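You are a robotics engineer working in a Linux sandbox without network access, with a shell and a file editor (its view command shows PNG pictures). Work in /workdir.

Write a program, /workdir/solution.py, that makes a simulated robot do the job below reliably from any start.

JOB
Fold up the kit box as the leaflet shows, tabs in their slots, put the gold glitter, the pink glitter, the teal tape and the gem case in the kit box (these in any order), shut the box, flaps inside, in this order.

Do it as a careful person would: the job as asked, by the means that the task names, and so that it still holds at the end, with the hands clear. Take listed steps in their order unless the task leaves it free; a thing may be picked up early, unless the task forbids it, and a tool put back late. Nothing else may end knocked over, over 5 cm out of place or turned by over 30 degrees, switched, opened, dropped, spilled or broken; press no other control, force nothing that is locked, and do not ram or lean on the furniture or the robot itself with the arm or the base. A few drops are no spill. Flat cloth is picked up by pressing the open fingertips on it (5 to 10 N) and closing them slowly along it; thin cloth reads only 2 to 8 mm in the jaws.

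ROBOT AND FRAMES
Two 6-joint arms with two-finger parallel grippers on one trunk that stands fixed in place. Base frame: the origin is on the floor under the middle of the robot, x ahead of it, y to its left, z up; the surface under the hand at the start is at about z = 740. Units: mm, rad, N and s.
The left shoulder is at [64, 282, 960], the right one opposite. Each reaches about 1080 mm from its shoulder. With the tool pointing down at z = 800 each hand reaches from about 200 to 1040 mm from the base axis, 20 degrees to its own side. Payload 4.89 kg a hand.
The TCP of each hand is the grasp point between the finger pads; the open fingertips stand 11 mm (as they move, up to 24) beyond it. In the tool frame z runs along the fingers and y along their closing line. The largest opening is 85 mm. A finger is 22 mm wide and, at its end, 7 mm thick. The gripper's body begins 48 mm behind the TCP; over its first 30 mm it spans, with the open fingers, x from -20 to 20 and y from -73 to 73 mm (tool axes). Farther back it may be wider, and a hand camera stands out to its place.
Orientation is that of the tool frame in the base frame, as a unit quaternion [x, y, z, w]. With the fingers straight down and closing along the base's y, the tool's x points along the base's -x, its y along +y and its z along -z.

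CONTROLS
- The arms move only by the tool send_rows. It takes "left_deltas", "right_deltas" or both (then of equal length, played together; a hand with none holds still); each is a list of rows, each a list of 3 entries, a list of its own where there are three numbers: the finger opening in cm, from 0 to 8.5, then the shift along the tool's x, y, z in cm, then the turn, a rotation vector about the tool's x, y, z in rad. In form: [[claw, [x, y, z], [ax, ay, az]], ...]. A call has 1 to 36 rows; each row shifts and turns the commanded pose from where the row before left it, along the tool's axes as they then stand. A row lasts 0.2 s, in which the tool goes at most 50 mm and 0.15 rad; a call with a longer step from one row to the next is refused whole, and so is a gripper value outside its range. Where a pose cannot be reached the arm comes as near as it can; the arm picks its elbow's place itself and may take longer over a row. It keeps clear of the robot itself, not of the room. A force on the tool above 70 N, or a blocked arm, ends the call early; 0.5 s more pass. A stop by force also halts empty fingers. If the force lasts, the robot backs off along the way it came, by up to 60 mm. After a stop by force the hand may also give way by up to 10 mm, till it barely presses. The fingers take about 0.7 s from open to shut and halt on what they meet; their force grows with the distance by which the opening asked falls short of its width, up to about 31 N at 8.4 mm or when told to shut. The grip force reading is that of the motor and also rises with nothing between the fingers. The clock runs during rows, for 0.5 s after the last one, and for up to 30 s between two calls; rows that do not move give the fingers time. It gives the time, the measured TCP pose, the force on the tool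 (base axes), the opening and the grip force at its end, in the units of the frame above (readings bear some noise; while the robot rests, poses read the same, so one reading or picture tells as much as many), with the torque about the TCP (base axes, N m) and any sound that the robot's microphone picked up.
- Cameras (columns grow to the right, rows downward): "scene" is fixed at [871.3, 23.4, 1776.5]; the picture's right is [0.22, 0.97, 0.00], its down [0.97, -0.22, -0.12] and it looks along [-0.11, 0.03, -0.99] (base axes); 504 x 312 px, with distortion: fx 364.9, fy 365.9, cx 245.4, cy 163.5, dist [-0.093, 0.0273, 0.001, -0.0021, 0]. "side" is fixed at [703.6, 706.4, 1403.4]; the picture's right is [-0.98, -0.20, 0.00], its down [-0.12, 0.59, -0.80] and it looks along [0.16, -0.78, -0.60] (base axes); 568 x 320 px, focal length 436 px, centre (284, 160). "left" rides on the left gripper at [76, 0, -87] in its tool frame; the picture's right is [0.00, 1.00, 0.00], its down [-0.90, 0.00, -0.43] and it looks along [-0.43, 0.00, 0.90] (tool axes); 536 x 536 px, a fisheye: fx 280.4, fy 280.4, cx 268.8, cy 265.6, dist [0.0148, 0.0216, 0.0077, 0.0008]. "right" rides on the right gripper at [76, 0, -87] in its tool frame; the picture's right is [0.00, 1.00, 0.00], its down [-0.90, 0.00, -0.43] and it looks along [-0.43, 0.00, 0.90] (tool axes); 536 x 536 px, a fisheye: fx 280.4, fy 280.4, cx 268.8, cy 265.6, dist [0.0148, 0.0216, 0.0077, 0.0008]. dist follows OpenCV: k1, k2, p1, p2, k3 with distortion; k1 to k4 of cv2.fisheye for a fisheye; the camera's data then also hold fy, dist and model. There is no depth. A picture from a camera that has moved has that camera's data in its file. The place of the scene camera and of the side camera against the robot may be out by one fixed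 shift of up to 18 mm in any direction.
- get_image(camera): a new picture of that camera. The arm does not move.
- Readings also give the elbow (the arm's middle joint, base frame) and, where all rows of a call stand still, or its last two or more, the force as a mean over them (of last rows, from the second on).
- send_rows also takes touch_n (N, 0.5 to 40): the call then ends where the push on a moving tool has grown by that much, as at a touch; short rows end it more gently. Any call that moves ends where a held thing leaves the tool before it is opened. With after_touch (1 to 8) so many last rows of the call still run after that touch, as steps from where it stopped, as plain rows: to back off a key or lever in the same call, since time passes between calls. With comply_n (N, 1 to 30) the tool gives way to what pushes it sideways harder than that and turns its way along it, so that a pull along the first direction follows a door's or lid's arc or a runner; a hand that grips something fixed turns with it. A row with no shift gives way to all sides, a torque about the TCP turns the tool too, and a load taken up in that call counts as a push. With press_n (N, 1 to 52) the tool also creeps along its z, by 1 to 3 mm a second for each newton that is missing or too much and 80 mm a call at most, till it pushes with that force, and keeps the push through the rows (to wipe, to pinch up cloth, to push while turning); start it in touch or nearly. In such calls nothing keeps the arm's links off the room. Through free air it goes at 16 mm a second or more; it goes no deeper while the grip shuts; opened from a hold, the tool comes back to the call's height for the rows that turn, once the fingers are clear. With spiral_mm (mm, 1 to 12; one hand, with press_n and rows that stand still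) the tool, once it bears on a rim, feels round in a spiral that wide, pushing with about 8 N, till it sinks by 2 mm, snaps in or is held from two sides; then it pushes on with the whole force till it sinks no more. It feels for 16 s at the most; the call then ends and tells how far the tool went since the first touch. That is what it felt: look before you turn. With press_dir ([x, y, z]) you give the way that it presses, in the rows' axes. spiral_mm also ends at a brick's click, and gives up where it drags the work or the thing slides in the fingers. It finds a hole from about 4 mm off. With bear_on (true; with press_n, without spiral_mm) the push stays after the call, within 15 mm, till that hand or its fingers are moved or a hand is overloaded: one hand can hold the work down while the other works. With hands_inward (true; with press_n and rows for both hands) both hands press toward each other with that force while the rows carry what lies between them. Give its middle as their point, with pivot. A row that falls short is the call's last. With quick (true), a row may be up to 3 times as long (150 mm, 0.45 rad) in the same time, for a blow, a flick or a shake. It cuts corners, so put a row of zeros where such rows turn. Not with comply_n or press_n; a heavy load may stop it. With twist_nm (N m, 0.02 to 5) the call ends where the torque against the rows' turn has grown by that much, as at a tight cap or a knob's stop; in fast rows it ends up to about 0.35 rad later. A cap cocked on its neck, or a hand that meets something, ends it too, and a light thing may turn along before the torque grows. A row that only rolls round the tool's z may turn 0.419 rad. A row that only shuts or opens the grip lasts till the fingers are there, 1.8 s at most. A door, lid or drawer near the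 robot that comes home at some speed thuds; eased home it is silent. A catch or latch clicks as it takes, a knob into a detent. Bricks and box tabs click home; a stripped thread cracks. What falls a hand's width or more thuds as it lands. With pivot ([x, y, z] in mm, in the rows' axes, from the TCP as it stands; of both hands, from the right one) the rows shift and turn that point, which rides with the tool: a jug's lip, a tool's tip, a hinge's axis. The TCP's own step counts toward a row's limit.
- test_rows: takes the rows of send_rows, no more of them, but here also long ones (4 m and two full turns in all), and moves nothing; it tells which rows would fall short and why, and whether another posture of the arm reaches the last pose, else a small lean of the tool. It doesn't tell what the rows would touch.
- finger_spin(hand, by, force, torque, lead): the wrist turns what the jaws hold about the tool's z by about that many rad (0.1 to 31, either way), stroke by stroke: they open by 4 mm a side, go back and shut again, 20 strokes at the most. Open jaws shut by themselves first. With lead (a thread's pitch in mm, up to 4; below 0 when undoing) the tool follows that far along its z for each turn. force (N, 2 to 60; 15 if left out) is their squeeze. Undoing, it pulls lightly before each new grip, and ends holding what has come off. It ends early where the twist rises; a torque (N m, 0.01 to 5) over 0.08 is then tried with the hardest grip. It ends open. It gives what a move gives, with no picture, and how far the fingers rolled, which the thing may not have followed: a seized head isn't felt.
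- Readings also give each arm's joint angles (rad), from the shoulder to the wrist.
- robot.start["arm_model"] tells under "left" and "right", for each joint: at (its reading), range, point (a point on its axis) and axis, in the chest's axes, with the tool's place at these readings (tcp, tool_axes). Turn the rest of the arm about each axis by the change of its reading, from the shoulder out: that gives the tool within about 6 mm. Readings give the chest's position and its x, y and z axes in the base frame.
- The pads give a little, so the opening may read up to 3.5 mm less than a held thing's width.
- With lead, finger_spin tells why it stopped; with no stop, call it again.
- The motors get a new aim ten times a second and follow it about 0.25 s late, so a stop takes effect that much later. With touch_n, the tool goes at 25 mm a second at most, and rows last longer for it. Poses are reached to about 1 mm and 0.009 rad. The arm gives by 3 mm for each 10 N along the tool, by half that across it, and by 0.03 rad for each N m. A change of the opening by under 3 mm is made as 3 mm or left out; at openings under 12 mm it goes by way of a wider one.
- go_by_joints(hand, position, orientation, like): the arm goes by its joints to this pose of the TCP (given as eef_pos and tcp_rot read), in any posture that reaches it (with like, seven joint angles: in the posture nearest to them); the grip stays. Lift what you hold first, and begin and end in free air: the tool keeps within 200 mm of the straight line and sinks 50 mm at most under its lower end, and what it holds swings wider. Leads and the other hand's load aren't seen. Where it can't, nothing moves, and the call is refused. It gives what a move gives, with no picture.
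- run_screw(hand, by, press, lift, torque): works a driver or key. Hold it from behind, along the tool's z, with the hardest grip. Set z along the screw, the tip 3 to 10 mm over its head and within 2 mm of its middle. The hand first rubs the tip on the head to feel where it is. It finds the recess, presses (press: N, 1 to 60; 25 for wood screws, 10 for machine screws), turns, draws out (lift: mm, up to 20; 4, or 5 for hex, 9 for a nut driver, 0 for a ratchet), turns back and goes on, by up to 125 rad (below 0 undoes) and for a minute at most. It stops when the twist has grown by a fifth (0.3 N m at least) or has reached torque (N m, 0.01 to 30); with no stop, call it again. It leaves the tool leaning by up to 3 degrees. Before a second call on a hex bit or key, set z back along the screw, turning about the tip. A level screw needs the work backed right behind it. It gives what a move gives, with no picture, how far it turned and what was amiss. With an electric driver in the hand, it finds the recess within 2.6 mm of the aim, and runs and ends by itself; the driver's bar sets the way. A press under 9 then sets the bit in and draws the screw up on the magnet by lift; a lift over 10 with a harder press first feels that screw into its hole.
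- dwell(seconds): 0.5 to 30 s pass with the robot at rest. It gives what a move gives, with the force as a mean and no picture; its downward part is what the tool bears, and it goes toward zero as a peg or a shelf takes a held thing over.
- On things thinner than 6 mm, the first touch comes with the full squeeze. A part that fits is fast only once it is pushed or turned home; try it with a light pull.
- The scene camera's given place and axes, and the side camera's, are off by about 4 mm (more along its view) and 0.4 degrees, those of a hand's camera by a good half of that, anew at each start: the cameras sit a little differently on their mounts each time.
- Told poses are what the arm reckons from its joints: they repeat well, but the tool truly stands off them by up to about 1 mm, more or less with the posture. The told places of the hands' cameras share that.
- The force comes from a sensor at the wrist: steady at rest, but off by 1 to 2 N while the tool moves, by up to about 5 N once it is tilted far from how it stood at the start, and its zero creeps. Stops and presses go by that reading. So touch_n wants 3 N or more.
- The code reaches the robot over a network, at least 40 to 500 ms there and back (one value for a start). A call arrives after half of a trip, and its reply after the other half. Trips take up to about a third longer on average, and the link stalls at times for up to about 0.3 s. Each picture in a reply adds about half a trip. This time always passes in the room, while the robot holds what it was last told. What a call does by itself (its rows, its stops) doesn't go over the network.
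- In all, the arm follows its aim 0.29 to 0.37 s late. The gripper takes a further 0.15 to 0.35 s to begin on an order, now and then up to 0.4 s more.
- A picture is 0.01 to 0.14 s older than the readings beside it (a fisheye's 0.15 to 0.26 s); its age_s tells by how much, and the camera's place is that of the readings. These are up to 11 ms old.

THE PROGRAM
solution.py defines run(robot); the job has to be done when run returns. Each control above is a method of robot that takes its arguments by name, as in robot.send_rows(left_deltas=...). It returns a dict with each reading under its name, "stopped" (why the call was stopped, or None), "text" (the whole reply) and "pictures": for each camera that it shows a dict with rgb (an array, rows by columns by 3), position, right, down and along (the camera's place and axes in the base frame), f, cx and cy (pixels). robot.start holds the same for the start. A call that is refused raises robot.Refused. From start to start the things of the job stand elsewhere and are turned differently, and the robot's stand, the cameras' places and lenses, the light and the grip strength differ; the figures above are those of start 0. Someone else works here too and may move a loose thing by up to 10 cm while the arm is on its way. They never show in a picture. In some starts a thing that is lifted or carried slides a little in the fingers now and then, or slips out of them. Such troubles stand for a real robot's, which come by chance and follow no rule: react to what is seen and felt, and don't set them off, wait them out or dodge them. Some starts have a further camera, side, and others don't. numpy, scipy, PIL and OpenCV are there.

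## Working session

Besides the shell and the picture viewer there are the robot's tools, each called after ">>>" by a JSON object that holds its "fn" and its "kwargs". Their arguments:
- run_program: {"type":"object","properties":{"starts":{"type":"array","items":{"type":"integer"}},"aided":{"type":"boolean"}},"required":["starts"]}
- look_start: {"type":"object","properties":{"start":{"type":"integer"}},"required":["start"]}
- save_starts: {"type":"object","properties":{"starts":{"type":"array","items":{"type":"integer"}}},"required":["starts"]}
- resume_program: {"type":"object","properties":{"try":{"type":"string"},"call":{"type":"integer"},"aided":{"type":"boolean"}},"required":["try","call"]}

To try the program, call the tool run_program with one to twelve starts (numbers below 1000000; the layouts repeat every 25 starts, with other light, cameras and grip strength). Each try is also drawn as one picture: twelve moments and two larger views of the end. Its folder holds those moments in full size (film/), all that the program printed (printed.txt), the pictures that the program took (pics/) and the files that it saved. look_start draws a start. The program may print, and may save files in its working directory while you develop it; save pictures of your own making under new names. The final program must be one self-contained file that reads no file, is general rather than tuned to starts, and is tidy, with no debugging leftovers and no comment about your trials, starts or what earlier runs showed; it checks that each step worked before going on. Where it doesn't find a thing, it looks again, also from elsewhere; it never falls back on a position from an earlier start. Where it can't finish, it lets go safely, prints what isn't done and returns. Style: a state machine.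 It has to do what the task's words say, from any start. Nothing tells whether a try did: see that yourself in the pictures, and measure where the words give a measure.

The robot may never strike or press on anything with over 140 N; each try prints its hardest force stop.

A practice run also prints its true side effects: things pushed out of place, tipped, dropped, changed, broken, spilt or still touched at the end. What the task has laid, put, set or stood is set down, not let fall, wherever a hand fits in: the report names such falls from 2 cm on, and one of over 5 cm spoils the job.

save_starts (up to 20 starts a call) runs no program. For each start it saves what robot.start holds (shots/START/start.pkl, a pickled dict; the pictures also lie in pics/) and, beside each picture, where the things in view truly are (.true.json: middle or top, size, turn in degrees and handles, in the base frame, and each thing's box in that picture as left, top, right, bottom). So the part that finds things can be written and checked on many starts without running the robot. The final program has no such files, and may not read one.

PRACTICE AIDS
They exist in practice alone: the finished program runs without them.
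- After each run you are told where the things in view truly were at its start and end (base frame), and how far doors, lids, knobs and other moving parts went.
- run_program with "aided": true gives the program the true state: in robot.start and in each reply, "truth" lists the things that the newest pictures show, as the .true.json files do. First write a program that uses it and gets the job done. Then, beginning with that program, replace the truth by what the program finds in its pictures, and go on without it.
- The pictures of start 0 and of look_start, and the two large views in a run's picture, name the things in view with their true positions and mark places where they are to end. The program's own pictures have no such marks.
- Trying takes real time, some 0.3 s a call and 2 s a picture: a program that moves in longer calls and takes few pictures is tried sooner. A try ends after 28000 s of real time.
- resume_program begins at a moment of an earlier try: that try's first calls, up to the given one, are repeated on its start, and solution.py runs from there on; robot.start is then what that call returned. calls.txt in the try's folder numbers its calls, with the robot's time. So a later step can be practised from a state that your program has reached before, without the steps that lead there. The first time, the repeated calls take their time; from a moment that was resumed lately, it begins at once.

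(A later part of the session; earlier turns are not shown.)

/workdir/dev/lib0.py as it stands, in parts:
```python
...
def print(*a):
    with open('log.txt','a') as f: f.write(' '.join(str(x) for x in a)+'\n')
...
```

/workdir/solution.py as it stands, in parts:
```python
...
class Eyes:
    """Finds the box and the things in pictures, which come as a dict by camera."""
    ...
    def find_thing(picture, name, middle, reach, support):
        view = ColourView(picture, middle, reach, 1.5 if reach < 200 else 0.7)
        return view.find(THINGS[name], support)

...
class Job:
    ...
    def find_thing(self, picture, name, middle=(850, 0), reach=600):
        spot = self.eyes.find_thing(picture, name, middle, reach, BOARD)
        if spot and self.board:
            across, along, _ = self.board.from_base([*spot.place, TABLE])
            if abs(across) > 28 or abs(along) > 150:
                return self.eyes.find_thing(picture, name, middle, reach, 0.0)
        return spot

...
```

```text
truly, at the start (base frame, mm): kit box middle [744.0, -83.0, 741.0], turned -7.0 degrees; gold glitter middle [962.0, 115.0, 758.0], turned -91.0 degrees; kit box inside top [745.0, -81.0, 743.0], turned -7.0 degrees; pink glitter middle [960.0, -35.0, 758.0], turned -91.0 degrees; teal tape middle [961.0, 40.0, 757.0], turned -91.0 degrees; gem case middle [959.0, -115.0, 757.0], turned -91.0 degrees; kit box left front ear middle [622.0, -161.0, 741.0], turned to -0.0 degrees (shut 90.0, open 0.0); kit box inner wall middle [726.0, -230.0, 741.0], turned to -0.0 degrees (shut 90.0, open 0.0); kit box wall top middle [729.0, -202.0, 741.0], turned to -0.0 degrees (shut 90.0, open 0.0); kit box front wall middle [733.0, -174.0, 741.0], turned to -0.0 degrees (shut 90.0, open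 0.0); kit box left lid wing middle [667.0, 110.0, 741.0], turned to 0.0 degrees (shut 90.0, open 0.0); kit box left side middle [634.0, -69.0, 741.0], turned to -0.0 degrees (shut 90.0, open 0.0); kit box lid flap middle [777.0, 175.0, 741.0], turned to 0.0 degrees (shut 90.0, open 0.0); kit box left back ear middle [645.0, 22.0, 741.0], turned to 0.0 degrees (shut 90.0, open 0.0); kit box right front ear middle [844.0, -188.0, 741.0], turned to -0.0 degrees (shut 90.0, open 0.0); kit box lid middle [766.0, 94.0, 741.0], turned to -0.0 degrees (shut 90.0, open 0.0)
truly, at the end (base frame, mm): kit box middle [749.0, -108.0, 741.0], turned 0.0 degrees; gold glitter middle [751.0, -131.0, 753.0], turned 179.0 degrees; kit box inside top [749.0, -106.0, 743.0], turned 0.0 degrees; pink glitter middle [750.0, -78.0, 753.0], turned 179.0 degrees; teal tape middle [798.0, -104.0, 752.0], turned 88.0 degrees; gem case middle [702.0, -103.0, 752.0], turned -91.0 degrees; kit box wall top middle [749.0, -172.0, 791.0], turned to 92.5 degrees (shut 90.0, open 0.0); kit box lid middle [749.0, -101.0, 791.0], turned to 93.1 degrees (shut 90.0, open 0.0); kit box lid flap middle [749.0, -163.0, 770.0], turned to 86.6 degrees (shut 90.0, open 0.0); kit box front wall middle [749.0, -175.0, 767.0], turned to 89.4 degrees (shut 90.0, open 0.0); kit box inner wall middle [749.0, -168.0, 767.0], turned to 86.7 degrees (shut 90.0, open 0.0); kit box left front ear middle [691.0, -171.0, 767.0], turned to 89.6 degrees (shut 90.0, open 0.0); kit box back wall middle [749.0, -40.0, 767.0], turned to 87.5 degrees (shut 90.0, open 0.0); kit box right front ear middle [806.0, -172.0, 767.0], turned to 89.6 degrees (shut 90.0, open 0.0); kit box left back ear middle [690.0, -45.0, 767.0],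 turned to 89.5 degrees (shut 90.0, open 0.0); kit box right back ear middle [808.0, -45.0, 767.0], turned to 89.4 degrees (shut 90.0, open 0.0)
truly, parts that move: kit box left front ear turns from 90 (shut) to 0 (open) degrees: -0 at the start, -26 to 148.8 on the way, 89.6 at the end; kit box inner wall turns from 90 (shut) to 0 (open) degrees: -0 at the start, -0 to 123.5 on the way, 86.7 at the end; kit box wall top turns from 90 (shut) to 0 (open) degrees: -0 at the start, -0 to 95.1 on the way, 92.5 at the end; kit box front wall turns from 90 (shut) to 0 (open) degrees: -0 at the start, -0.1 to 90.7 on the way, 89.4 at the end; kit box left lid wing turns from 90 (shut) to 0 (open) degrees: 0 at the start, 0 to 157 on the way, 90 at the end; kit box left side turns from 90 (shut) to 0 (open) degrees: -0 at the start, -0 to 145.5 on the way, 89.8 at the end; kit box lid flap turns from 90 (shut) to 0 (open) degrees: 0 at the start, 0 to 113.5 on the way, 86.6 at the end; kit box left back ear turns from 90 (shut) to 0 (open) degrees: 0 at the start, -26 to 151.3 on the way, 89.5 at the end
The box is folded, packed and shut.

start 107: the program ran to its end; ended at 883 s after 373 calls; force stops 0; side effects: none; picture: runs/062_start107/film.png
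truly, at the start (base frame, mm): kit box middle [809.0, -320.0, 741.0], turned 71.0 degrees; gold glitter middle [797.0, -8.0, 758.0], turned -40.0 degrees; kit box inside top [807.0, -319.0, 743.0], turned 71.0 degrees; pink glitter middle [912.0, -105.0, 758.0], turned -40.0 degrees; teal tape middle [855.0, -56.0, 757.0], turned -40.0 degrees; gem case middle [973.0, -156.0, 757.0], turned -40.0 degrees; kit box left lid wing middle [605.0, -356.0, 741.0], turned to 0.0 degrees (shut 90.0, open 0.0); kit box left back ear middle [686.0, -396.0, 741.0], turned to 0.0 degrees (shut 90.0, open 0.0); kit box lid middle [640.0, -262.0, 741.0], turned to -0.0 degrees (shut 90.0, open 0.0); kit box lid flap middle [563.0, -235.0, 741.0], turned to 0.0 degrees (shut 90.0, open 0.0); kit box back wall middle [722.0, -290.0, 741.0], turned to -0.0 degrees (shut 90.0, open 0.0); kit box left side middle [772.0, -425.0, 741.0], turned to 0.0 degrees (shut 90.0, open 0.0); kit box right lid wing middle [670.0, -166.0, 741.0], turned to 0.0 degrees (shut 90.0, open 0.0); kit box right back ear middle [759.0, -185.0, 741.0], turned to 0.0 degrees (shut 90.0, open 0.0); kit box left front ear middle [860.0, -455.0, 741.0], turned to -0.0 degrees (shut 90.0, open 0.0); kit box right side middle [845.0, -214.0, 741.0], turned to -0.0 degrees (shut 90.0, open 0.0)
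truly, at the end (base frame, mm): kit box middle [590.0, -108.0, 741.0], turned 0.0 degrees; gold glitter middle [593.0, -131.0, 753.0], turned 178.0 degrees; kit box inside top [590.0, -106.0, 743.0], turned 0.0 degrees; pink glitter middle [591.0, -80.0, 753.0], turned 178.0 degrees; teal tape middle [645.0, -100.0, 752.0], turned -93.0 degrees; gem case middle [548.0, -101.0, 752.0], turned -90.0 degrees; kit box wall top middle [590.0, -172.0, 791.0], turned to 92.6 degrees (shut 90.0, open 0.0); kit box lid middle [590.0, -101.0, 792.0], turned to 92.3 degrees (shut 90.0, open 0.0); kit box lid flap middle [590.0, -163.0, 771.0], turned to 87.3 degrees (shut 90.0, open 0.0); kit box front wall middle [590.0, -175.0, 767.0], turned to 89.4 degrees (shut 90.0, open 0.0); kit box inner wall middle [590.0, -168.0, 767.0], turned to 86.6 degrees (shut 90.0, open 0.0); kit box left front ear middle [532.0, -171.0, 767.0], turned to 89.6 degrees (shut 90.0, open 0.0); kit box back wall middle [590.0, -40.0, 767.0], turned to 87.4 degrees (shut 90.0, open 0.0); kit box right front ear middle [647.0, -171.0, 767.0], turned to 89.6 degrees (shut 90.0, open 0.0); kit box left back ear middle [531.0, -45.0, 767.0], turned to 89.4 degrees (shut 90.0, open 0.0); kit box right back ear middle [648.0, -45.0, 767.0], turned to 89.4 degrees (shut 90.0, open 0.0)
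truly, parts that move: kit box left lid wing turns from 90 (shut) to 0 (open) degrees: 0 at the start, 0 to 158.7 on the way, 90.5 at the end; kit box left back ear turns from 90 (shut) to 0 (open) degrees: 0 at the start, -26.1 to 150.3 on the way, 89.4 at the end; kit box lid turns from 90 (shut) to 0 (open) degrees: -0 at the start, -0.3 to 92.3 on the way, 92.3 at the end; kit box lid flap turns from 90 (shut) to 0 (open) degrees: 0 at the start, 0 to 114.4 on the way, 87.3 at the end; kit box back wall turns from 90 (shut) to 0 (open) degrees: -0 at the start, -1.2 to 90.5 on the way, 87.4 at the end; kit box left side turns from 90 (shut) to 0 (open) degrees: 0 at the start, 0 to 145.5 on the way, 89.8 at the end; kit box right lid wing turns from 90 (shut) to 0 (open) degrees: 0 at the start, 0 to 159.6 on the way, 95 at the end; kit box right back ear turns from 90 (shut) to 0 (open) degrees: 0 at the start, -22.5 to 153.5 on the way, 89.4 at the end
The box is folded, packed and shut.

start 108: the program ran to its end; ended at 829 s after 375 calls; force stops 0; side effects: none; picture: runs/062_start108/film.png
truly, at the start (base frame, mm): kit box middle [773.0, -130.0, 741.0], turned 162.0 degrees; gold glitter middle [960.0, 112.0, 758.0], turned -78.0 degrees; kit box inside top [773.0, -131.0, 743.0], turned 162.0 degrees; pink glitter middle [992.0, -34.0, 758.0], turned -78.0 degrees; teal tape middle [976.0, 39.0, 757.0], turned -78.0 degrees; gem case middle [1009.0, -113.0, 757.0], turned -78.0 degrees; kit box right front ear middle [696.0, -7.0, 741.0], turned to -0.0 degrees (shut 90.0, open 0.0); kit box right lid wing middle [621.0, -270.0, 741.0], turned to 0.0 degrees (shut 90.0, open 0.0); kit box right back ear middle [639.0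, -181.0, 741.0], turned to 0.0 degrees (shut 90.0, open 0.0); kit box inner wall middle [820.0, 11.0, 741.0], turned to -0.0 degrees (shut 90.0, open 0.0); kit box wall top middle [811.0, -15.0, 741.0], turned to -0.0 degrees (shut 90.0, open 0.0); kit box right side middle [667.0, -95.0, 741.0], turned to -0.0 degrees (shut 90.0, open 0.0); kit box front wall middle [802.0, -42.0, 741.0], turned to -0.0 degrees (shut 90.0, open 0.0); kit box lid middle [718.0, -299.0, 741.0], turned to -0.0 degrees (shut 90.0, open 0.0); kit box back wall middle [745.0, -217.0, 741.0], turned to -0.0 degrees (shut 90.0, open 0.0); kit box lid flap middle [692.0, -377.0, 741.0], turned to 0.0 degrees (shut 90.0, open 0.0)
truly, at the end (base frame, mm): kit box middle [747.0, 109.0, 741.0], turned 180.0 degrees; gold glitter middle [750.0, 129.0, 753.0], turned -3.0 degrees; kit box inside top [747.0, 107.0, 743.0], turned 180.0 degrees; pink glitter middle [750.0, 75.0, 753.0], turned -2.0 degrees; teal tape middle [802.0, 102.0, 752.0], turned -95.0 degrees; gem case middle [699.0, 101.0, 752.0], turned 91.0 degrees; kit box wall top middle [747.0, 172.0, 791.0], turned to 92.5 degrees (shut 90.0, open 0.0); kit box lid middle [747.0, 102.0, 790.0], turned to 93.8 degrees (shut 90.0, open 0.0); kit box lid flap middle [747.0, 164.0, 768.0], turned to 85.9 degrees (shut 90.0, open 0.0); kit box front wall middle [747.0, 176.0, 767.0], turned to 89.4 degrees (shut 90.0, open 0.0); kit box inner wall middle [747.0, 168.0, 767.0], turned to 86.7 degrees (shut 90.0, open 0.0); kit box right front ear middle [690.0, 172.0, 767.0], turned to 89.6 degrees (shut 90.0, open 0.0); kit box back wall middle [747.0, 41.0, 767.0], turned to 87.6 degrees (shut 90.0, open 0.0); kit box left front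 ear middle [804.0, 172.0, 767.0], turned to 89.6 degrees (shut 90.0, open 0.0); kit box right back ear middle [688.0, 45.0, 767.0], turned to 89.4 degrees (shut 90.0, open 0.0); kit box left back ear middle [806.0, 45.0, 767.0], turned to 89.4 degrees (shut 90.0, open 0.0)
truly, parts that move: kit box right front ear turns from 90 (shut) to 0 (open) degrees: -0 at the start, -26.2 to 146.2 on the way, 89.6 at the end; kit box right lid wing turns from 90 (shut) to 0 (open) degrees: 0 at the start, 0 to 157.5 on the way, 90.4 at the end; kit box right back ear turns from 90 (shut) to 0 (open) degrees: 0 at the start, -26.2 to 153 on the way, 89.4 at the end; kit box inner wall turns from 90 (shut) to 0 (open) degrees: -0 at the start, -0 to 124.6 on the way, 86.7 at the end; kit box wall top turns from 90 (shut) to 0 (open) degrees: -0 at the start, -0 to 95.1 on the way, 92.5 at the end; kit box right side turns from 90 (shut) to 0 (open) degrees: -0 at the start, -0 to 145.5 on the way, 89.7 at the end; kit box front wall turns from 90 (shut) to 0 (open) degrees: -0 at the start, -0.2 to 90.6 on the way, 89.4 at the end; kit box lid turns from 90 (shut) to 0 (open) degrees: -0 at the start, -0.3 to 93.8 on the way, 93.8 at the end
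The box is folded, packed and shut.

start 109: the program ran to its end; ended at 838 s after 370 calls; force stops 0; side effects: none; picture: runs/062_start109/film.png
truly, at the start (base frame, mm): kit box middle [733.0, -111.0, 741.0], turned -158.0 degrees; gold glitter middle [996.0, 92.0, 758.0], turned -93.0 degrees; kit box inside top [734.0, -112.0, 743.0], turned -158.0 degrees; pink glitter middle [988.0, -57.0, 758.0], turned -93.0 degrees; teal tape middle [992.0, 17.0, 757.0], turned -93.0 degrees; gem case middle [983.0, -137.0, 757.0], turned -93.0 degrees; kit box right back ear middle [665.0, -237.0, 741.0], turned to 0.0 degrees (shut 90.0, open 0.0); kit box inner wall middle [677.0, 26.0, 741.0], turned to -0.0 degrees (shut 90.0, open 0.0); kit box right lid wing middle [709.0, -317.0, 741.0], turned to 0.0 degrees (shut 90.0, open 0.0); kit box right side middle [630.0, -153.0, 741.0], turned to 0.0 degrees (shut 90.0, open 0.0); kit box wall top middle [688.0, 0.0, 741.0], turned to -0.0 degrees (shut 90.0, open 0.0); kit box front wall middle [698.0, -26.0, 741.0], turned to -0.0 degrees (shut 90.0, open 0.0); kit box left front ear middle [801.0, 17.0, 741.0], turned to -0.0 degrees (shut 90.0, open 0.0); kit box right front ear middle [595.0, -68.0, 741.0], turned to -0.0 degrees (shut 90.0, open 0.0); kit box back wall middle [768.0, -196.0, 741.0], turned to -0.0 degrees (shut 90.0, open 0.0); kit box lid middle [801.0, -276.0, 741.0], turned to -0.0 degrees (shut 90.0, open 0.0)
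truly, at the end (base frame, mm): kit box middle [748.0, 109.0, 741.0], turned 180.0 degrees; gold glitter middle [750.0, 132.0, 753.0], turned -1.0 degrees; kit box inside top [748.0, 108.0, 743.0], turned 180.0 degrees; pink glitter middle [750.0, 80.0, 753.0], turned -2.0 degrees; teal tape middle [798.0, 106.0, 752.0], turned -92.0 degrees; gem case middle [702.0, 107.0, 752.0], turned 90.0 degrees; kit box wall top middle [748.0, 173.0, 791.0], turned to 92.5 degrees (shut 90.0, open 0.0); kit box lid middle [748.0, 102.0, 792.0], turned to 92.4 degrees (shut 90.0, open 0.0); kit box lid flap middle [748.0, 165.0, 771.0], turned to 87.2 degrees (shut 90.0, open 0.0); kit box front wall middle [748.0, 176.0, 767.0], turned to 89.4 degrees (shut 90.0, open 0.0); kit box inner wall middle [748.0, 169.0, 767.0], turned to 86.7 degrees (shut 90.0, open 0.0); kit box right front ear middle [691.0, 173.0, 767.0], turned to 89.6 degrees (shut 90.0, open 0.0); kit box back wall middle [747.0, 42.0, 767.0], turned to 87.5 degrees (shut 90.0, open 0.0); kit box left front ear middle [805.0, 172.0, 767.0], turned to 89.6 degrees (shut 90.0, open 0.0); kit box right back ear middle [689.0, 46.0, 767.0], turned to 89.4 degrees (shut 90.0, open 0.0); kit box left back ear middle [806.0, 46.0, 767.0], turned to 89.4 degrees (shut 90.0, open 0.0)
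truly, parts that move: kit box right back ear turns from 90 (shut) to 0 (open) degrees: 0 at the start, -23.8 to 152.6 on the way, 89.4 at the end; kit box inner wall turns from 90 (shut) to 0 (open) degrees: -0 at the start, -0 to 123.7 on the way, 86.7 at the end; kit box right lid wing turns from 90 (shut) to 0 (open) degrees: 0 at the start, 0 to 157.7 on the way, 89.9 at the end; kit box right side turns from 90 (shut) to 0 (open) degrees: 0 at the start, 0 to 144.7 on the way, 89.8 at the end; kit box wall top turns from 90 (shut) to 0 (open) degrees: -0 at the start, -0 to 95.1 on the way, 92.5 at the end; kit box front wall turns from 90 (shut) to 0 (open) degrees: -0 at the start, -0.2 to 90.8 on the way, 89.4 at the end; kit box left front ear turns from 90 (shut) to 0 (open) degrees: -0 at the start, -22.1 to 143.5 on the way, 89.6 at the end; kit box right front ear turns from 90 (shut) to 0 (open) degrees: -0 at the start, -23.8 to 145.9 on the way, 89.6 at the end
The box is folded, packed and shut.

start 110: the program ran to its end; ended at 982 s after 421 calls; force stops 0; side effects: none; picture: runs/062_start110/film.png
truly, at the start (base frame, mm): kit box middle [799.0, -33.0, 741.0], turned -1.0 degrees; gold glitter middle [1026.0, -59.0, 758.0], turned 94.0 degrees; kit box inside top [799.0, -32.0, 743.0], turned -1.0 degrees; pink glitter middle [1016.0, 91.0, 758.0], turned 94.0 degrees; teal tape middle [1021.0, 16.0, 757.0], turned 94.0 degrees; gem case middle [1011.0, 171.0, 757.0], turned 94.0 degrees; kit box left lid wing middle [700.0, 149.0, 741.0], turned to 0.0 degrees (shut 90.0, open 0.0); kit box left front ear middle [686.0, -125.0, 741.0], turned to -0.0 degrees (shut 90.0, open 0.0); kit box lid flap middle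 [801.0, 227.0, 741.0], turned to 0.0 degrees (shut 90.0, open 0.0); kit box lid middle [800.0, 145.0, 741.0], turned to -0.0 degrees (shut 90.0, open 0.0); kit box inner wall middle [797.0, -182.0, 741.0], turned to -0.0 degrees (shut 90.0, open 0.0); kit box left back ear middle [688.0, 59.0, 741.0], turned to 0.0 degrees (shut 90.0, open 0.0); kit box wall top middle [798.0, -154.0, 741.0], turned to -0.0 degrees (shut 90.0, open 0.0); kit box front wall middle [798.0, -125.0, 741.0], turned to -0.0 degrees (shut 90.0, open 0.0); kit box left side middle [687.0, -32.0, 741.0], turned to -0.0 degrees (shut 90.0, open 0.0); kit box back wall middle [800.0, 58.0, 741.0], turned to -0.0 degrees (shut 90.0, open 0.0)
truly, at the end (base frame, mm): kit box middle [746.0, -110.0, 741.0], turned 0.0 degrees; gold glitter middle [748.0, -132.0, 753.0], turned 0.0 degrees; kit box inside top [746.0, -108.0, 743.0], turned 0.0 degrees; pink glitter middle [748.0, -80.0, 753.0], turned 1.0 degrees; teal tape middle [796.0, -102.0, 752.0], turned -73.0 degrees; gem case middle [698.0, -103.0, 752.0], turned -89.0 degrees; kit box wall top middle [747.0, -173.0, 791.0], turned to 92.5 degrees (shut 90.0, open 0.0); kit box lid middle [746.0, -102.0, 792.0], turned to 92.4 degrees (shut 90.0, open 0.0); kit box lid flap middle [746.0, -165.0, 771.0], turned to 87.2 degrees (shut 90.0, open 0.0); kit box front wall middle [747.0, -176.0, 767.0], turned to 89.4 degrees (shut 90.0, open 0.0); kit box inner wall middle [747.0, -169.0, 767.0], turned to 86.7 degrees (shut 90.0, open 0.0); kit box left front ear middle [689.0, -173.0, 767.0], turned to 89.6 degrees (shut 90.0, open 0.0); kit box back wall middle [746.0, -42.0, 767.0], turned to 87.4 degrees (shut 90.0, open 0.0); kit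 box right front ear middle [804.0, -173.0, 767.0], turned to 89.6 degrees (shut 90.0, open 0.0); kit box left back ear middle [688.0, -46.0, 767.0], turned to 89.4 degrees (shut 90.0, open 0.0); kit box right back ear middle [805.0, -46.0, 767.0], turned to 89.4 degrees (shut 90.0, open 0.0)
truly, parts that move: kit box left lid wing turns from 90 (shut) to 0 (open) degrees: 0 at the start, 0 to 156.8 on the way, 89.9 at the end; kit box left front ear turns from 90 (shut) to 0 (open) degrees: -0 at the start, -21.7 to 146.3 on the way, 89.6 at the end; kit box lid flap turns from 90 (shut) to 0 (open) degrees: 0 at the start, 0 to 114.1 on the way, 87.2 at the end; kit box lid turns from 90 (shut) to 0 (open) degrees: -0 at the start, -0.4 to 92.4 on the way, 92.4 at the end; kit box inner wall turns from 90 (shut) to 0 (open) degrees: -0 at the start, -0 to 122.6 on the way, 86.7 at the end; kit box left back ear turns from 90 (shut) to 0 (open) degrees: 0 at the start, -21.7 to 151.5 on the way, 89.4 at the end; kit box wall top turns from 90 (shut) to 0 (open) degrees: -0 at the start, -0 to 95.1 on the way, 92.5 at the end; kit box front wall turns from 90 (shut) to 0 (open) degrees: -0 at the start, -0.2 to 90.8 on the way, 89.4 at the end
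pack: the teal tape is no longer where it was
pack: the teal tape is no longer where it was
pack: the teal tape is no longer where it was
pack: the teal tape is no longer where it was
The box is folded, packed and shut.

start 111: the program ran to its end; ended at 800 s after 368 calls; force stops 0; side effects: none; picture: runs/062_start111/film.png
truly, at the start (base frame, mm): kit box middle [781.0, -86.0, 741.0], turned 7.0 degrees; gold glitter middle [976.0, 136.0, 758.0], turned -91.0 degrees; kit box inside top [781.0, -84.0, 743.0], turned 7.0 degrees; pink glitter middle [974.0, -14.0, 758.0], turned -91.0 degrees; teal tape middle [975.0, 61.0, 757.0], turned -91.0 degrees; gem case middle [972.0, -94.0, 757.0], turned -91.0 degrees; kit box left lid wing middle [660.0, 82.0, 741.0], turned to 0.0 degrees (shut 90.0, open 0.0); kit box lid flap middle [751.0, 172.0, 741.0], turned to 0.0 degrees (shut 90.0, open 0.0); kit box lid middle [760.0, 91.0, 741.0], turned to -0.0 degrees (shut 90.0, open 0.0); kit box left back ear middle [660.0, -9.0, 741.0], turned to 0.0 degrees (shut 90.0, open 0.0); kit box back wall middle [770.0, 5.0, 741.0], turned to -0.0 degrees (shut 90.0, open 0.0); kit box left front ear middle [681.0, -191.0, 741.0], turned to -0.0 degrees (shut 90.0, open 0.0); kit box right lid wing middle [860.0, 106.0, 741.0], turned to 0.0 degrees (shut 90.0, open 0.0); kit box left side middle [670.0, -99.0, 741.0], turned to -0.0 degrees (shut 90.0, open 0.0); kit box inner wall middle [799.0, -233.0, 741.0], turned to -0.0 degrees (shut 90.0, open 0.0); kit box wall top middle [795.0, -205.0, 741.0], turned to -0.0 degrees (shut 90.0, open 0.0)
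truly, at the end (base frame, mm): kit box middle [747.0, -107.0, 741.0], turned 0.0 degrees; gold glitter middle [749.0, -134.0, 753.0], turned 178.0 degrees; kit box inside top [747.0, -106.0, 743.0], turned 0.0 degrees; pink glitter middle [747.0, -79.0, 753.0], turned 178.0 degrees; teal tape middle [794.0, -104.0, 752.0], turned 88.0 degrees; gem case middle [700.0, -104.0, 752.0], turned -90.0 degrees; kit box wall top middle [747.0, -171.0, 791.0], turned to 92.7 degrees (shut 90.0, open 0.0); kit box lid middle [747.0, -100.0, 792.0], turned to 92.3 degrees (shut 90.0, open 0.0); kit box lid flap middle [747.0, -162.0, 771.0], turned to 87.3 degrees (shut 90.0, open 0.0); kit box front wall middle [747.0, -174.0, 767.0], turned to 89.4 degrees (shut 90.0, open 0.0); kit box inner wall middle [747.0, -167.0, 767.0], turned to 86.5 degrees (shut 90.0, open 0.0); kit box left front ear middle [689.0, -171.0, 767.0], turned to 89.6 degrees (shut 90.0, open 0.0); kit box back wall middle [747.0, -40.0, 767.0], turned to 87.4 degrees (shut 90.0, open 0.0); kit box right front ear middle [804.0, -171.0, 767.0], turned to 89.6 degrees (shut 90.0, open 0.0); kit box left back ear middle [688.0, -44.0, 767.0], turned to 89.4 degrees (shut 90.0, open 0.0); kit box right back ear middle [805.0, -44.0, 767.0], turned to 89.4 degrees (shut 90.0, open 0.0)
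truly, parts that move: kit box left lid wing turns from 90 (shut) to 0 (open) degrees: 0 at the start, 0 to 158.1 on the way, 90.4 at the end; kit box lid flap turns from 90 (shut) to 0 (open) degrees: 0 at the start, 0 to 112.7 on the way, 87.3 at the end; kit box lid turns from 90 (shut) to 0 (open) degrees: -0 at the start, -0.3 to 92.3 on the way, 92.3 at the end; kit box left back ear turns from 90 (shut) to 0 (open) degrees: 0 at the start, -27.5 to 151.5 on the way, 89.4 at the end; kit box back wall turns from 90 (shut) to 0 (open) degrees: -0 at the start, -1.4 to 90.5 on the way, 87.4 at the end; kit box left front ear turns from 90 (shut) to 0 (open) degrees: -0 at the start, -27.5 to 146.8 on the way, 89.6 at the end; kit box right lid wing turns from 90 (shut) to 0 (open) degrees: 0 at the start, 0 to 159.1 on the way, 94.7 at the end; kit box left side turns from 90 (shut) to 0 (open) degrees: -0 at the start, -0 to 146 on the way, 89.8 at the end
The box is folded, packed and shut.
```

View /workdir/runs/062_start110/film.png

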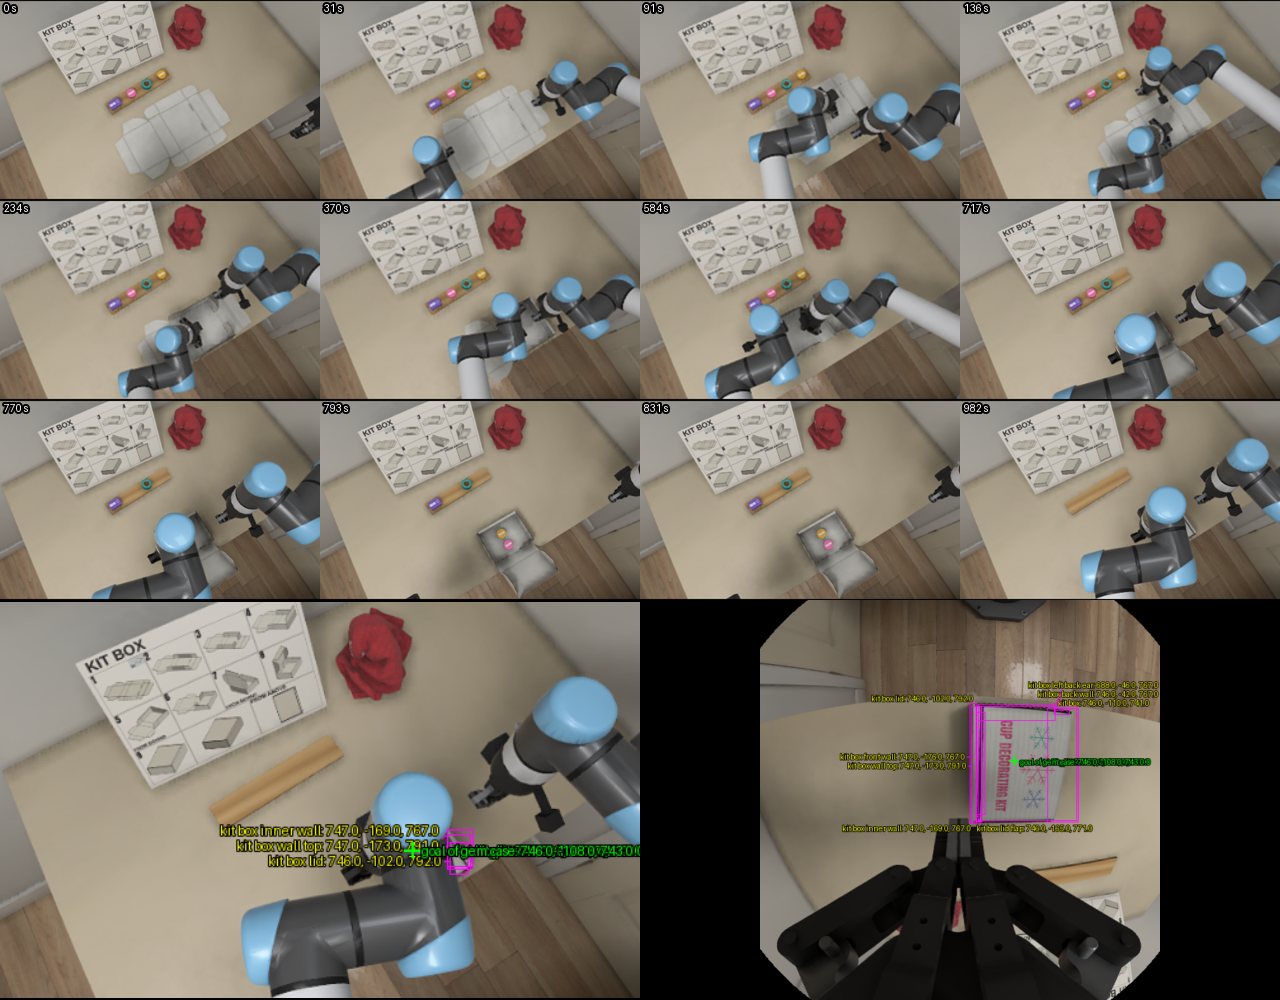

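```bash
cd /workdir; mkdir -p dev/src_062; cp src/*.py dev/src_062/; cp solution.py dev/solution_062.py; ls runs/062_start110; ls runs/062_start110/pics | tr '\n' ' '; echo; sed -n 270,380p runs/062_start110/calls.txt | cut -c1-150
```

```text
calls.txt
film
film.png
pics
printed.txt
solution.py
000_left.json 000_left.png 000_right.json 000_right.png 000_scene.json 000_scene.png 000_side.json 000_side.png 002_scene.json 002_scene.png 004_left.json 004_left.png 005_right.json 005_right.png 006_scene.json 006_scene.png 007_left.json 007_left.png 008_right.json 008_right.png 010_scene.json 010_scene.png 011_scene.json 011_scene.png 012_left.json 012_left.png 013_right.json 013_right.png 014_scene.json 014_scene.png 015_left.json 015_left.png 016_scene.json 016_scene.png 017_left.json 017_left.png 018_right.json 018_right.png 030_left.json 030_left.png 031_right.json 031_right.png 057_left.json 057_left.png 058_right.json 058_right.png 070_left.json 070_left.png 071_right.json 071_right.png 094_left.json 094_left.png 095_right.json 095_right.png 119_left.json 119_left.png 120_right.json 120_right.png 169_left.json 169_left.png 170_right.json 170_right.png 199_left.json 199_left.png 200_right.json 200_right.png 220_left.json 220_left.png 221_right.json 221_right.png 255_left.json 255_left.png 256_right.json 256_right.png 276_left.json 276_left.png 277_right.json 277_right.png 309_left.json 309_left.png 310_right.json 310_right.png 311_scene.json 311_scene.png 312_left.json 312_left.png 313_right.json 313_right.png 315_scene.json 315_scene.png 317_right.json 317_right.png 319_right.json 319_right.png 327_left.json 327_left.png 328_right.json 328_right.png 329_scene.json 329_scene.png 330_left.json 330_left.png 331_right.json 331_right.png 333_scene.json 333_scene.png 335_left.json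 335_left.png 337_left.json 337_left.png 345_left.json 345_left.png 346_right.json 346_right.png 347_scene.json 347_scene.png 348_left.json 348_left.png 349_right.json 349_right.png 351_scene.json 351_scene.png 353_left.json 353_left.png 355_left.json 355_left.png 358_left.json 358_left.png 359_right.json 359_right.png 360_scene.json 360_scene.png 361_left.json 361_left.png 362_right.json 362_right.png 364_scene.json 364_scene.png 366_left.json 366_left.png 368_left.json 368_left.png 371_left.json 371_left.png 372_right.json 372_right.png 373_scene.json 373_scene.png 374_left.json 374_left.png 375_right.json 375_right.png 377_scene.json 377_scene.png 379_left.json 379_left.png 381_left.json 381_left.png 384_left.json 384_left.png 385_right.json 385_right.png 386_scene.json 386_scene.png 387_left.json 387_left.png 388_right.json 388_right.png 390_scene.json 390_scene.png 392_left.json 392_left.png 394_left.json 394_left.png 397_left.json 397_left.png 398_right.json 398_right.png 399_scene.json 399_scene.png 400_left.json 400_left.png 401_right.json 401_right.png 403_scene.json 403_scene.png 405_left.json 405_left.png 407_left.json 407_left.png 415_left.json 415_left.png 416_right.json 416_right.png 417_scene.json 417_scene.png 418_left.json 418_left.png 419_right.json 419_right.png 421_left.json 421_left.png 423_left.json 423_left.png 431_left.json 431_left.png 432_right.json 432_right.png 464_left.json 464_left.png 465_right.json 465_right.png 
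270 684.6 s get_image
271 685.2 s get_image
272 688.1 s send_rows
273 688.4 s get_image
274 692.6 s send_rows
275 692.9 s get_image
276 695.6 s send_rows
277 695.9 s get_image
278 698.8 s send_rows
279 701.1 s send_rows
280 704.9 s send_rows
281 708.7 s send_rows
282 710.9 s send_rows
283 713.0 s send_rows
284 715.6 s send_rows
285 715.9 s get_image
286 716.3 s get_image
287 717.5 s get_image
288 718.0 s get_image
289 718.7 s get_image
290 721.5 s send_rows
291 721.8 s get_image
292 725.8 s send_rows
293 726.0 s get_image
294 728.7 s send_rows
295 729.0 s get_image
296 731.8 s send_rows
297 734.0 s send_rows
298 737.9 s send_rows
299 741.9 s send_rows
300 744.0 s send_rows
301 746.2 s send_rows
302 748.8 s send_rows
303 749.1 s get_image
304 749.5 s get_image
305 750.7 s get_image
306 751.2 s get_image
307 751.8 s get_image
308 754.7 s send_rows
309 755.0 s get_image
310 759.4 s send_rows
311 759.7 s get_image
312 762.4 s send_rows
313 762.7 s get_image
314 765.3 s send_rows
315 767.8 s send_rows
316 768.1 s get_image
317 768.6 s get_image
318 769.7 s get_image
319 770.3 s get_image
320 770.9 s get_image
321 773.7 s send_rows
322 774.0 s get_image
323 778.4 s send_rows
324 778.7 s get_image
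325 781.3 s send_rows
326 781.6 s get_image
327 784.2 s send_rows
328 786.8 s send_rows
329 787.0 s get_image
330 787.5 s get_image
331 788.6 s get_image
332 789.2 s get_image
333 789.9 s get_image
334 792.8 s send_rows
335 793.1 s get_image
336 797.4 s send_rows
337 797.7 s get_image
338 800.4 s send_rows
339 800.7 s get_image
340 803.2 s send_rows
341 805.8 s send_rows
342 806.2 s get_image
343 806.6 s get_image
344 807.7 s get_image
345 808.3 s get_image
346 809.0 s get_image
347 811.8 s send_rows
348 812.1 s get_image
349 816.5 s send_rows
350 816.8 s get_image
351 819.4 s send_rows
352 819.7 s get_image
353 822.3 s send_rows
354 824.9 s send_rows
355 825.2 s get_image
356 825.6 s get_image
357 826.8 s get_image
358 827.4 s get_image
359 828.0 s get_image
360 831.0 s send_rows
361 831.3 s get_image
362 835.6 s send_rows
363 835.9 s get_image
364 838.6 s send_rows
365 838.9 s get_image
366 841.9 s send_rows
367 844.7 s send_rows
368 849.1 s send_rows
369 853.0 s send_rows
370 855.2 s send_rows
371 857.3 s send_rows
372 861.3 s send_rows
373 861.6 s get_image
374 862.0 s get_image
375 863.2 s get_image
376 863.8 s get_image
377 864.5 s get_image
378 867.8 s send_rows
379 868.1 s get_image
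380 870.5 s send_rows
```

```bash
cd /workdir; cat runs/062_start110/pics/353_left.json; python3 - <<'E'
from PIL import Image
d='runs/062_start110/pics/'
n=['353_left','355_left','366_left','368_left','405_left','407_left']
W=Image.new('RGB',(536*3,536*2))
for i,k in enumerate(n): W.paste(Image.open(d+k+'.png'),((i//2)*536,(i%2)*536))
W.save('dev/t.png')
E
ls dev
```

```text
{"position": [894.8, 28.0, 923.5], "right": [0.1038, 0.9946, 0.0042], "down": [0.3461, -0.04, 0.9374], "along": [0.9325, -0.0959, -0.3484], "f": 280.4, "cx": 268.8, "cy": 265.6, "fy": 280.4, "dist": [0.0148, 0.0216, 0.0077, 0.0008], "model": "fisheye", "age_s": 0.157}all.sh
cam.py
data.py
e1.py
e2.py
e3.py
e4.py
e5.py
e6.py
e7.py
e_job_old.py
ed.py
faults
last.sh
layouts.py
lg.sh
lib0.py
lib1.py
mk.sh
p2.py
p3.py
pk.sh
show.py
solution_062.py
src_042
src_061
src_062
sum.sh
t.png
t_blank.py
t_box.py
t_chain.py
t_col.py
t_col2.py
t_cont.py
t_item.py
t_mov.py
v_items.py
```

View /workdir/dev/t.png

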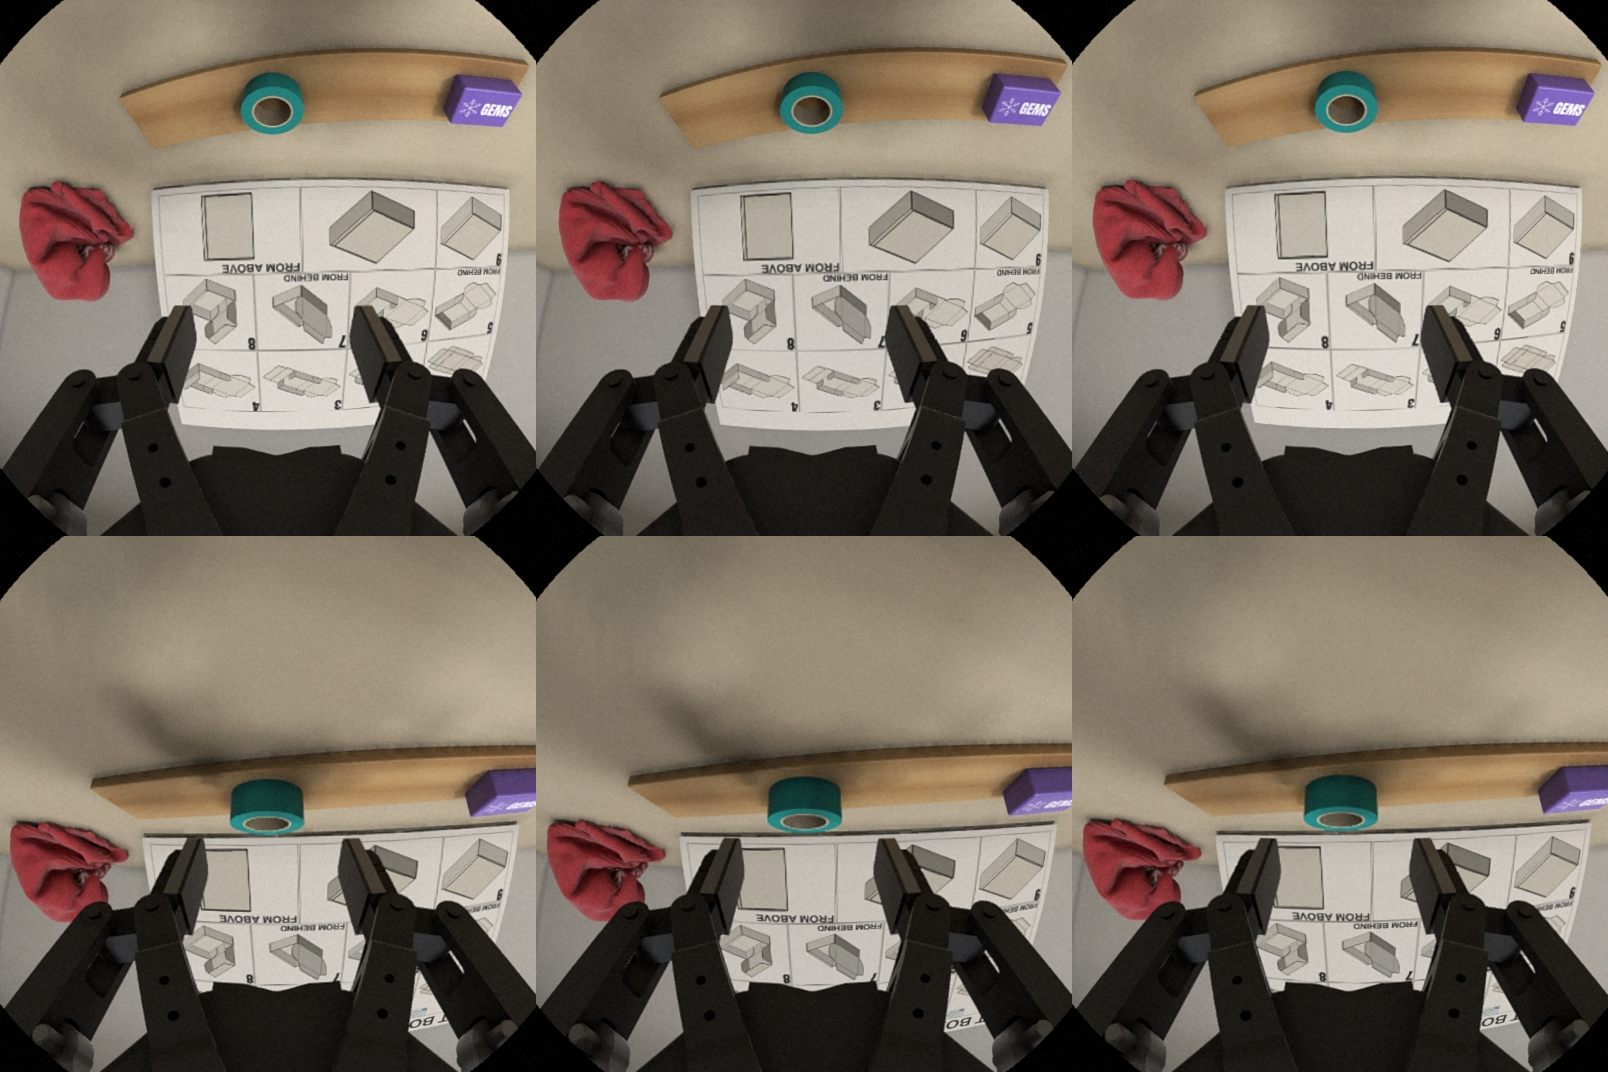

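```bash
cd /workdir; cat > dev/t_close.py <<'E'
import sys,glob,json,re,importlib.util,numpy as np
from PIL import Image
sp=importlib.util.spec_from_file_location('s','/workdir/solution.py'); s=importlib.util.module_from_spec(sp); sp.loader.exec_module(s)
def load(p):
    d=json.load(open(p[:-4]+'.json')); d['rgb']=np.asarray(Image.open(p).convert('RGB')); return d
for run in sorted(glob.glob('/workdir/runs/'+sys.argv[1]+'*')):
    ps=sorted(glob.glob(run+'/pics/*_left.png')+glob.glob(run+'/pics/*_right.png'))
    for a,b in zip(ps,ps[1:]):
        na,nb=[int(p.split('/')[-1][:3]) for p in (a,b)]
        if nb-na==2 and a[-9:]==b[-9:] and na>250:
            A,B=load(a),load(b)
            if B['position'][2]>900: continue
            tcp=np.array(B['position'])[:2]+np.array(B['along'])[:2]*140
            best=None
            for name in s.THINGS:
                f=s.Eyes.find_thing(A,name,tcp,140,8)
                if f is not None and (best is None or abs(f.place[1]-tcp[1])<abs(best[1].place[1]-tcp[1])): best=name,f
            if not best: print(run[-12:],na,'none'); continue
            name,f=best
            g=s.Eyes.find_thing(B,name,f.place,140,8)
            print(run[-12:],na,name,f.place.round(1),None if g is None else (g.place-f.place).round(1),'cam z',round(B['position'][2]-740),'dist',round(np.hypot(*(f.place-B['position'][:2]))))
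E
python3 dev/t_close.py 062
```

```text
062_start100 319 gold glitter [979.4 128. ] [-1.3  0.3] cam z 129 dist 109
062_start100 337 pink glitter [981.3 -24.3] [-0.6  0.6] cam z 106 dist 132
062_start100 355 teal tape [981.2  52.9] [0.4 0.2] cam z 113 dist 123
062_start100 370 gem case [ 984.2 -105.4] [-1.7  1.6] cam z 120 dist 118
062_start101 318 gold glitter [983.7 191.1] [ 0.3 -0.4] cam z 135 dist 102
062_start101 337 pink glitter [972.6  40.8] [ 1.1 -0.1] cam z 117 dist 121
062_start101 355 teal tape [977.8 115.7] [ 1. -0.] cam z 127 dist 110
062_start101 383 gem case [970.7 -41.3] [-2.4  1. ] cam z 112 dist 123
062_start102 317 gold glitter [997.1 134.8] [-3.   0.3] cam z 123 dist 116
062_start102 335 pink glitter [988.6 -13.4] [-0.7 -0.2] cam z 94 dist 145
062_start102 353 teal tape [995.3  60.2] [-2.8 -0.2] cam z 111 dist 127
062_start102 371 gem case [985.5 -92.9] [-0.5 -0.8] cam z 120 dist 117
062_start103 319 gold glitter [998.2  64.4] [-4.4  0.4] cam z 110 dist 128
062_start103 337 pink glitter [984.2 -89.1] [1.2 1.5] cam z 118 dist 120
062_start103 355 teal tape [990.1 -10.1] [-4.3  0.4] cam z 94 dist 141
062_start103 370 gem case [ 974.9 -167.6] [1.1 0.7] cam z 132 dist 100
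062_start104 315 gold glitter [1021.5  169.4] [-0.7 -0.1] cam z 113 dist 124
062_start104 333 pink glitter [1021.6   19.6] [ 1.7 -1.1] cam z 83 dist 151
062_start104 351 teal tape [1022.1   94.3] [0.1 0.1] cam z 98 dist 138
062_start104 369 gem case [1018.5  -61.6] [-0.3 -0.4] cam z 89 dist 142
062_start105 317 gold glitter [977.  206.7] [-0.5  0.4] cam z 136 dist 97
062_start105 335 pink glitter [980.1  56.6] [0.6 0.9] cam z 114 dist 124
062_start105 351 teal tape [978.3 131.5] [1.  0.8] cam z 128 dist 108
062_start105 369 gem case [983.1 -20.1] [-1.5  0.8] cam z 102 dist 133
062_start106 319 gold glitter [961.1 114.9] [-2.3  0.5] cam z 134 dist 100
062_start106 337 pink glitter [961.4 -36.2] [-3.9 -0.1] cam z 122 dist 117
062_start106 355 teal tape [960.   39.9] [-1.4  0.3] cam z 122 dist 115
062_start106 370 gem case [ 959.4 -116.5] [-3.3  0.7] cam z 132 dist 102
062_start107 320 gold glitter [803.3  -7. ] [-0.8 -1.1] cam z 137 dist 98
062_start107 338 pink glitter [ 915.5 -106.4] [-0.7 -0.3] cam z 138 dist 99
062_start107 356 teal tape [859.3 -56.7] [-0.4 -0.4] cam z 136 dist 98
062_start107 374 gem case [ 974.1 -159.9] [-0.3 -0.4] cam z 129 dist 108
062_start108 320 gold glitter [959.7 109.7] [-1.9 -0.2] cam z 130 dist 107
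062_start108 339 pink glitter [993.7 -33.4] [-1.3  0.3] cam z 107 dist 130
062_start108 358 teal tape [973.9  35.8] [0.4 0.5] cam z 106 dist 131
062_start108 376 gem case [1010.4 -111.5] [-0.5  0.6] cam z 111 dist 123
062_start109 319 gold glitter [995.6  91.1] [ 1.5 -0. ] cam z 115 dist 125
062_start109 337 pink glitter [989.7 -57.3] [-1.5 -0.3] cam z 110 dist 126
062_start109 355 teal tape [990.4  15.9] [4.3 0. ] cam z 100 dist 137
062_start109 370 gem case [ 983.9 -136.9] [-0.1 -0.7] cam z 126 dist 107
062_start110 317 gold glitter [1023.9  -59.2] [-1.2  0.2] cam z 91 dist 144
062_start110 335 pink glitter [1015.8   92.7] [ 2.7 -0.1] cam z 103 dist 134
062_start110 353 teal tape [1019.4   18. ] [ 7.1 -1.4] cam z 78 dist 153
062_start110 366 teal tape [1019.3   17.8] [ 7.  -1.1] cam z 79 dist 152
062_start110 379 teal tape [1019.3   17.9] [ 7.1 -1.2] cam z 78 dist 153
062_start110 392 teal tape [1019.3   17.9] [ 7.4 -1.3] cam z 78 dist 154
062_start110 405 teal tape [1019.4   17.6] [ 6.4 -0.9] cam z 79 dist 153
062_start110 421 gem case [1011.1  172.4] [ 1.5 -0.2] cam z 120 dist 117
062_start111 317 gold glitter [973.5 135.7] [-0.2  0.1] cam z 131 dist 106
062_start111 335 pink glitter [974.6 -15.9] [-3.9  0.2] cam z 111 dist 125
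062_start111 353 teal tape [971.3  60.6] [1.8 0.3] cam z 121 dist 117
062_start111 368 gem case [972.7 -96.7] [-2.9  0.6] cam z 126 dist 108
```

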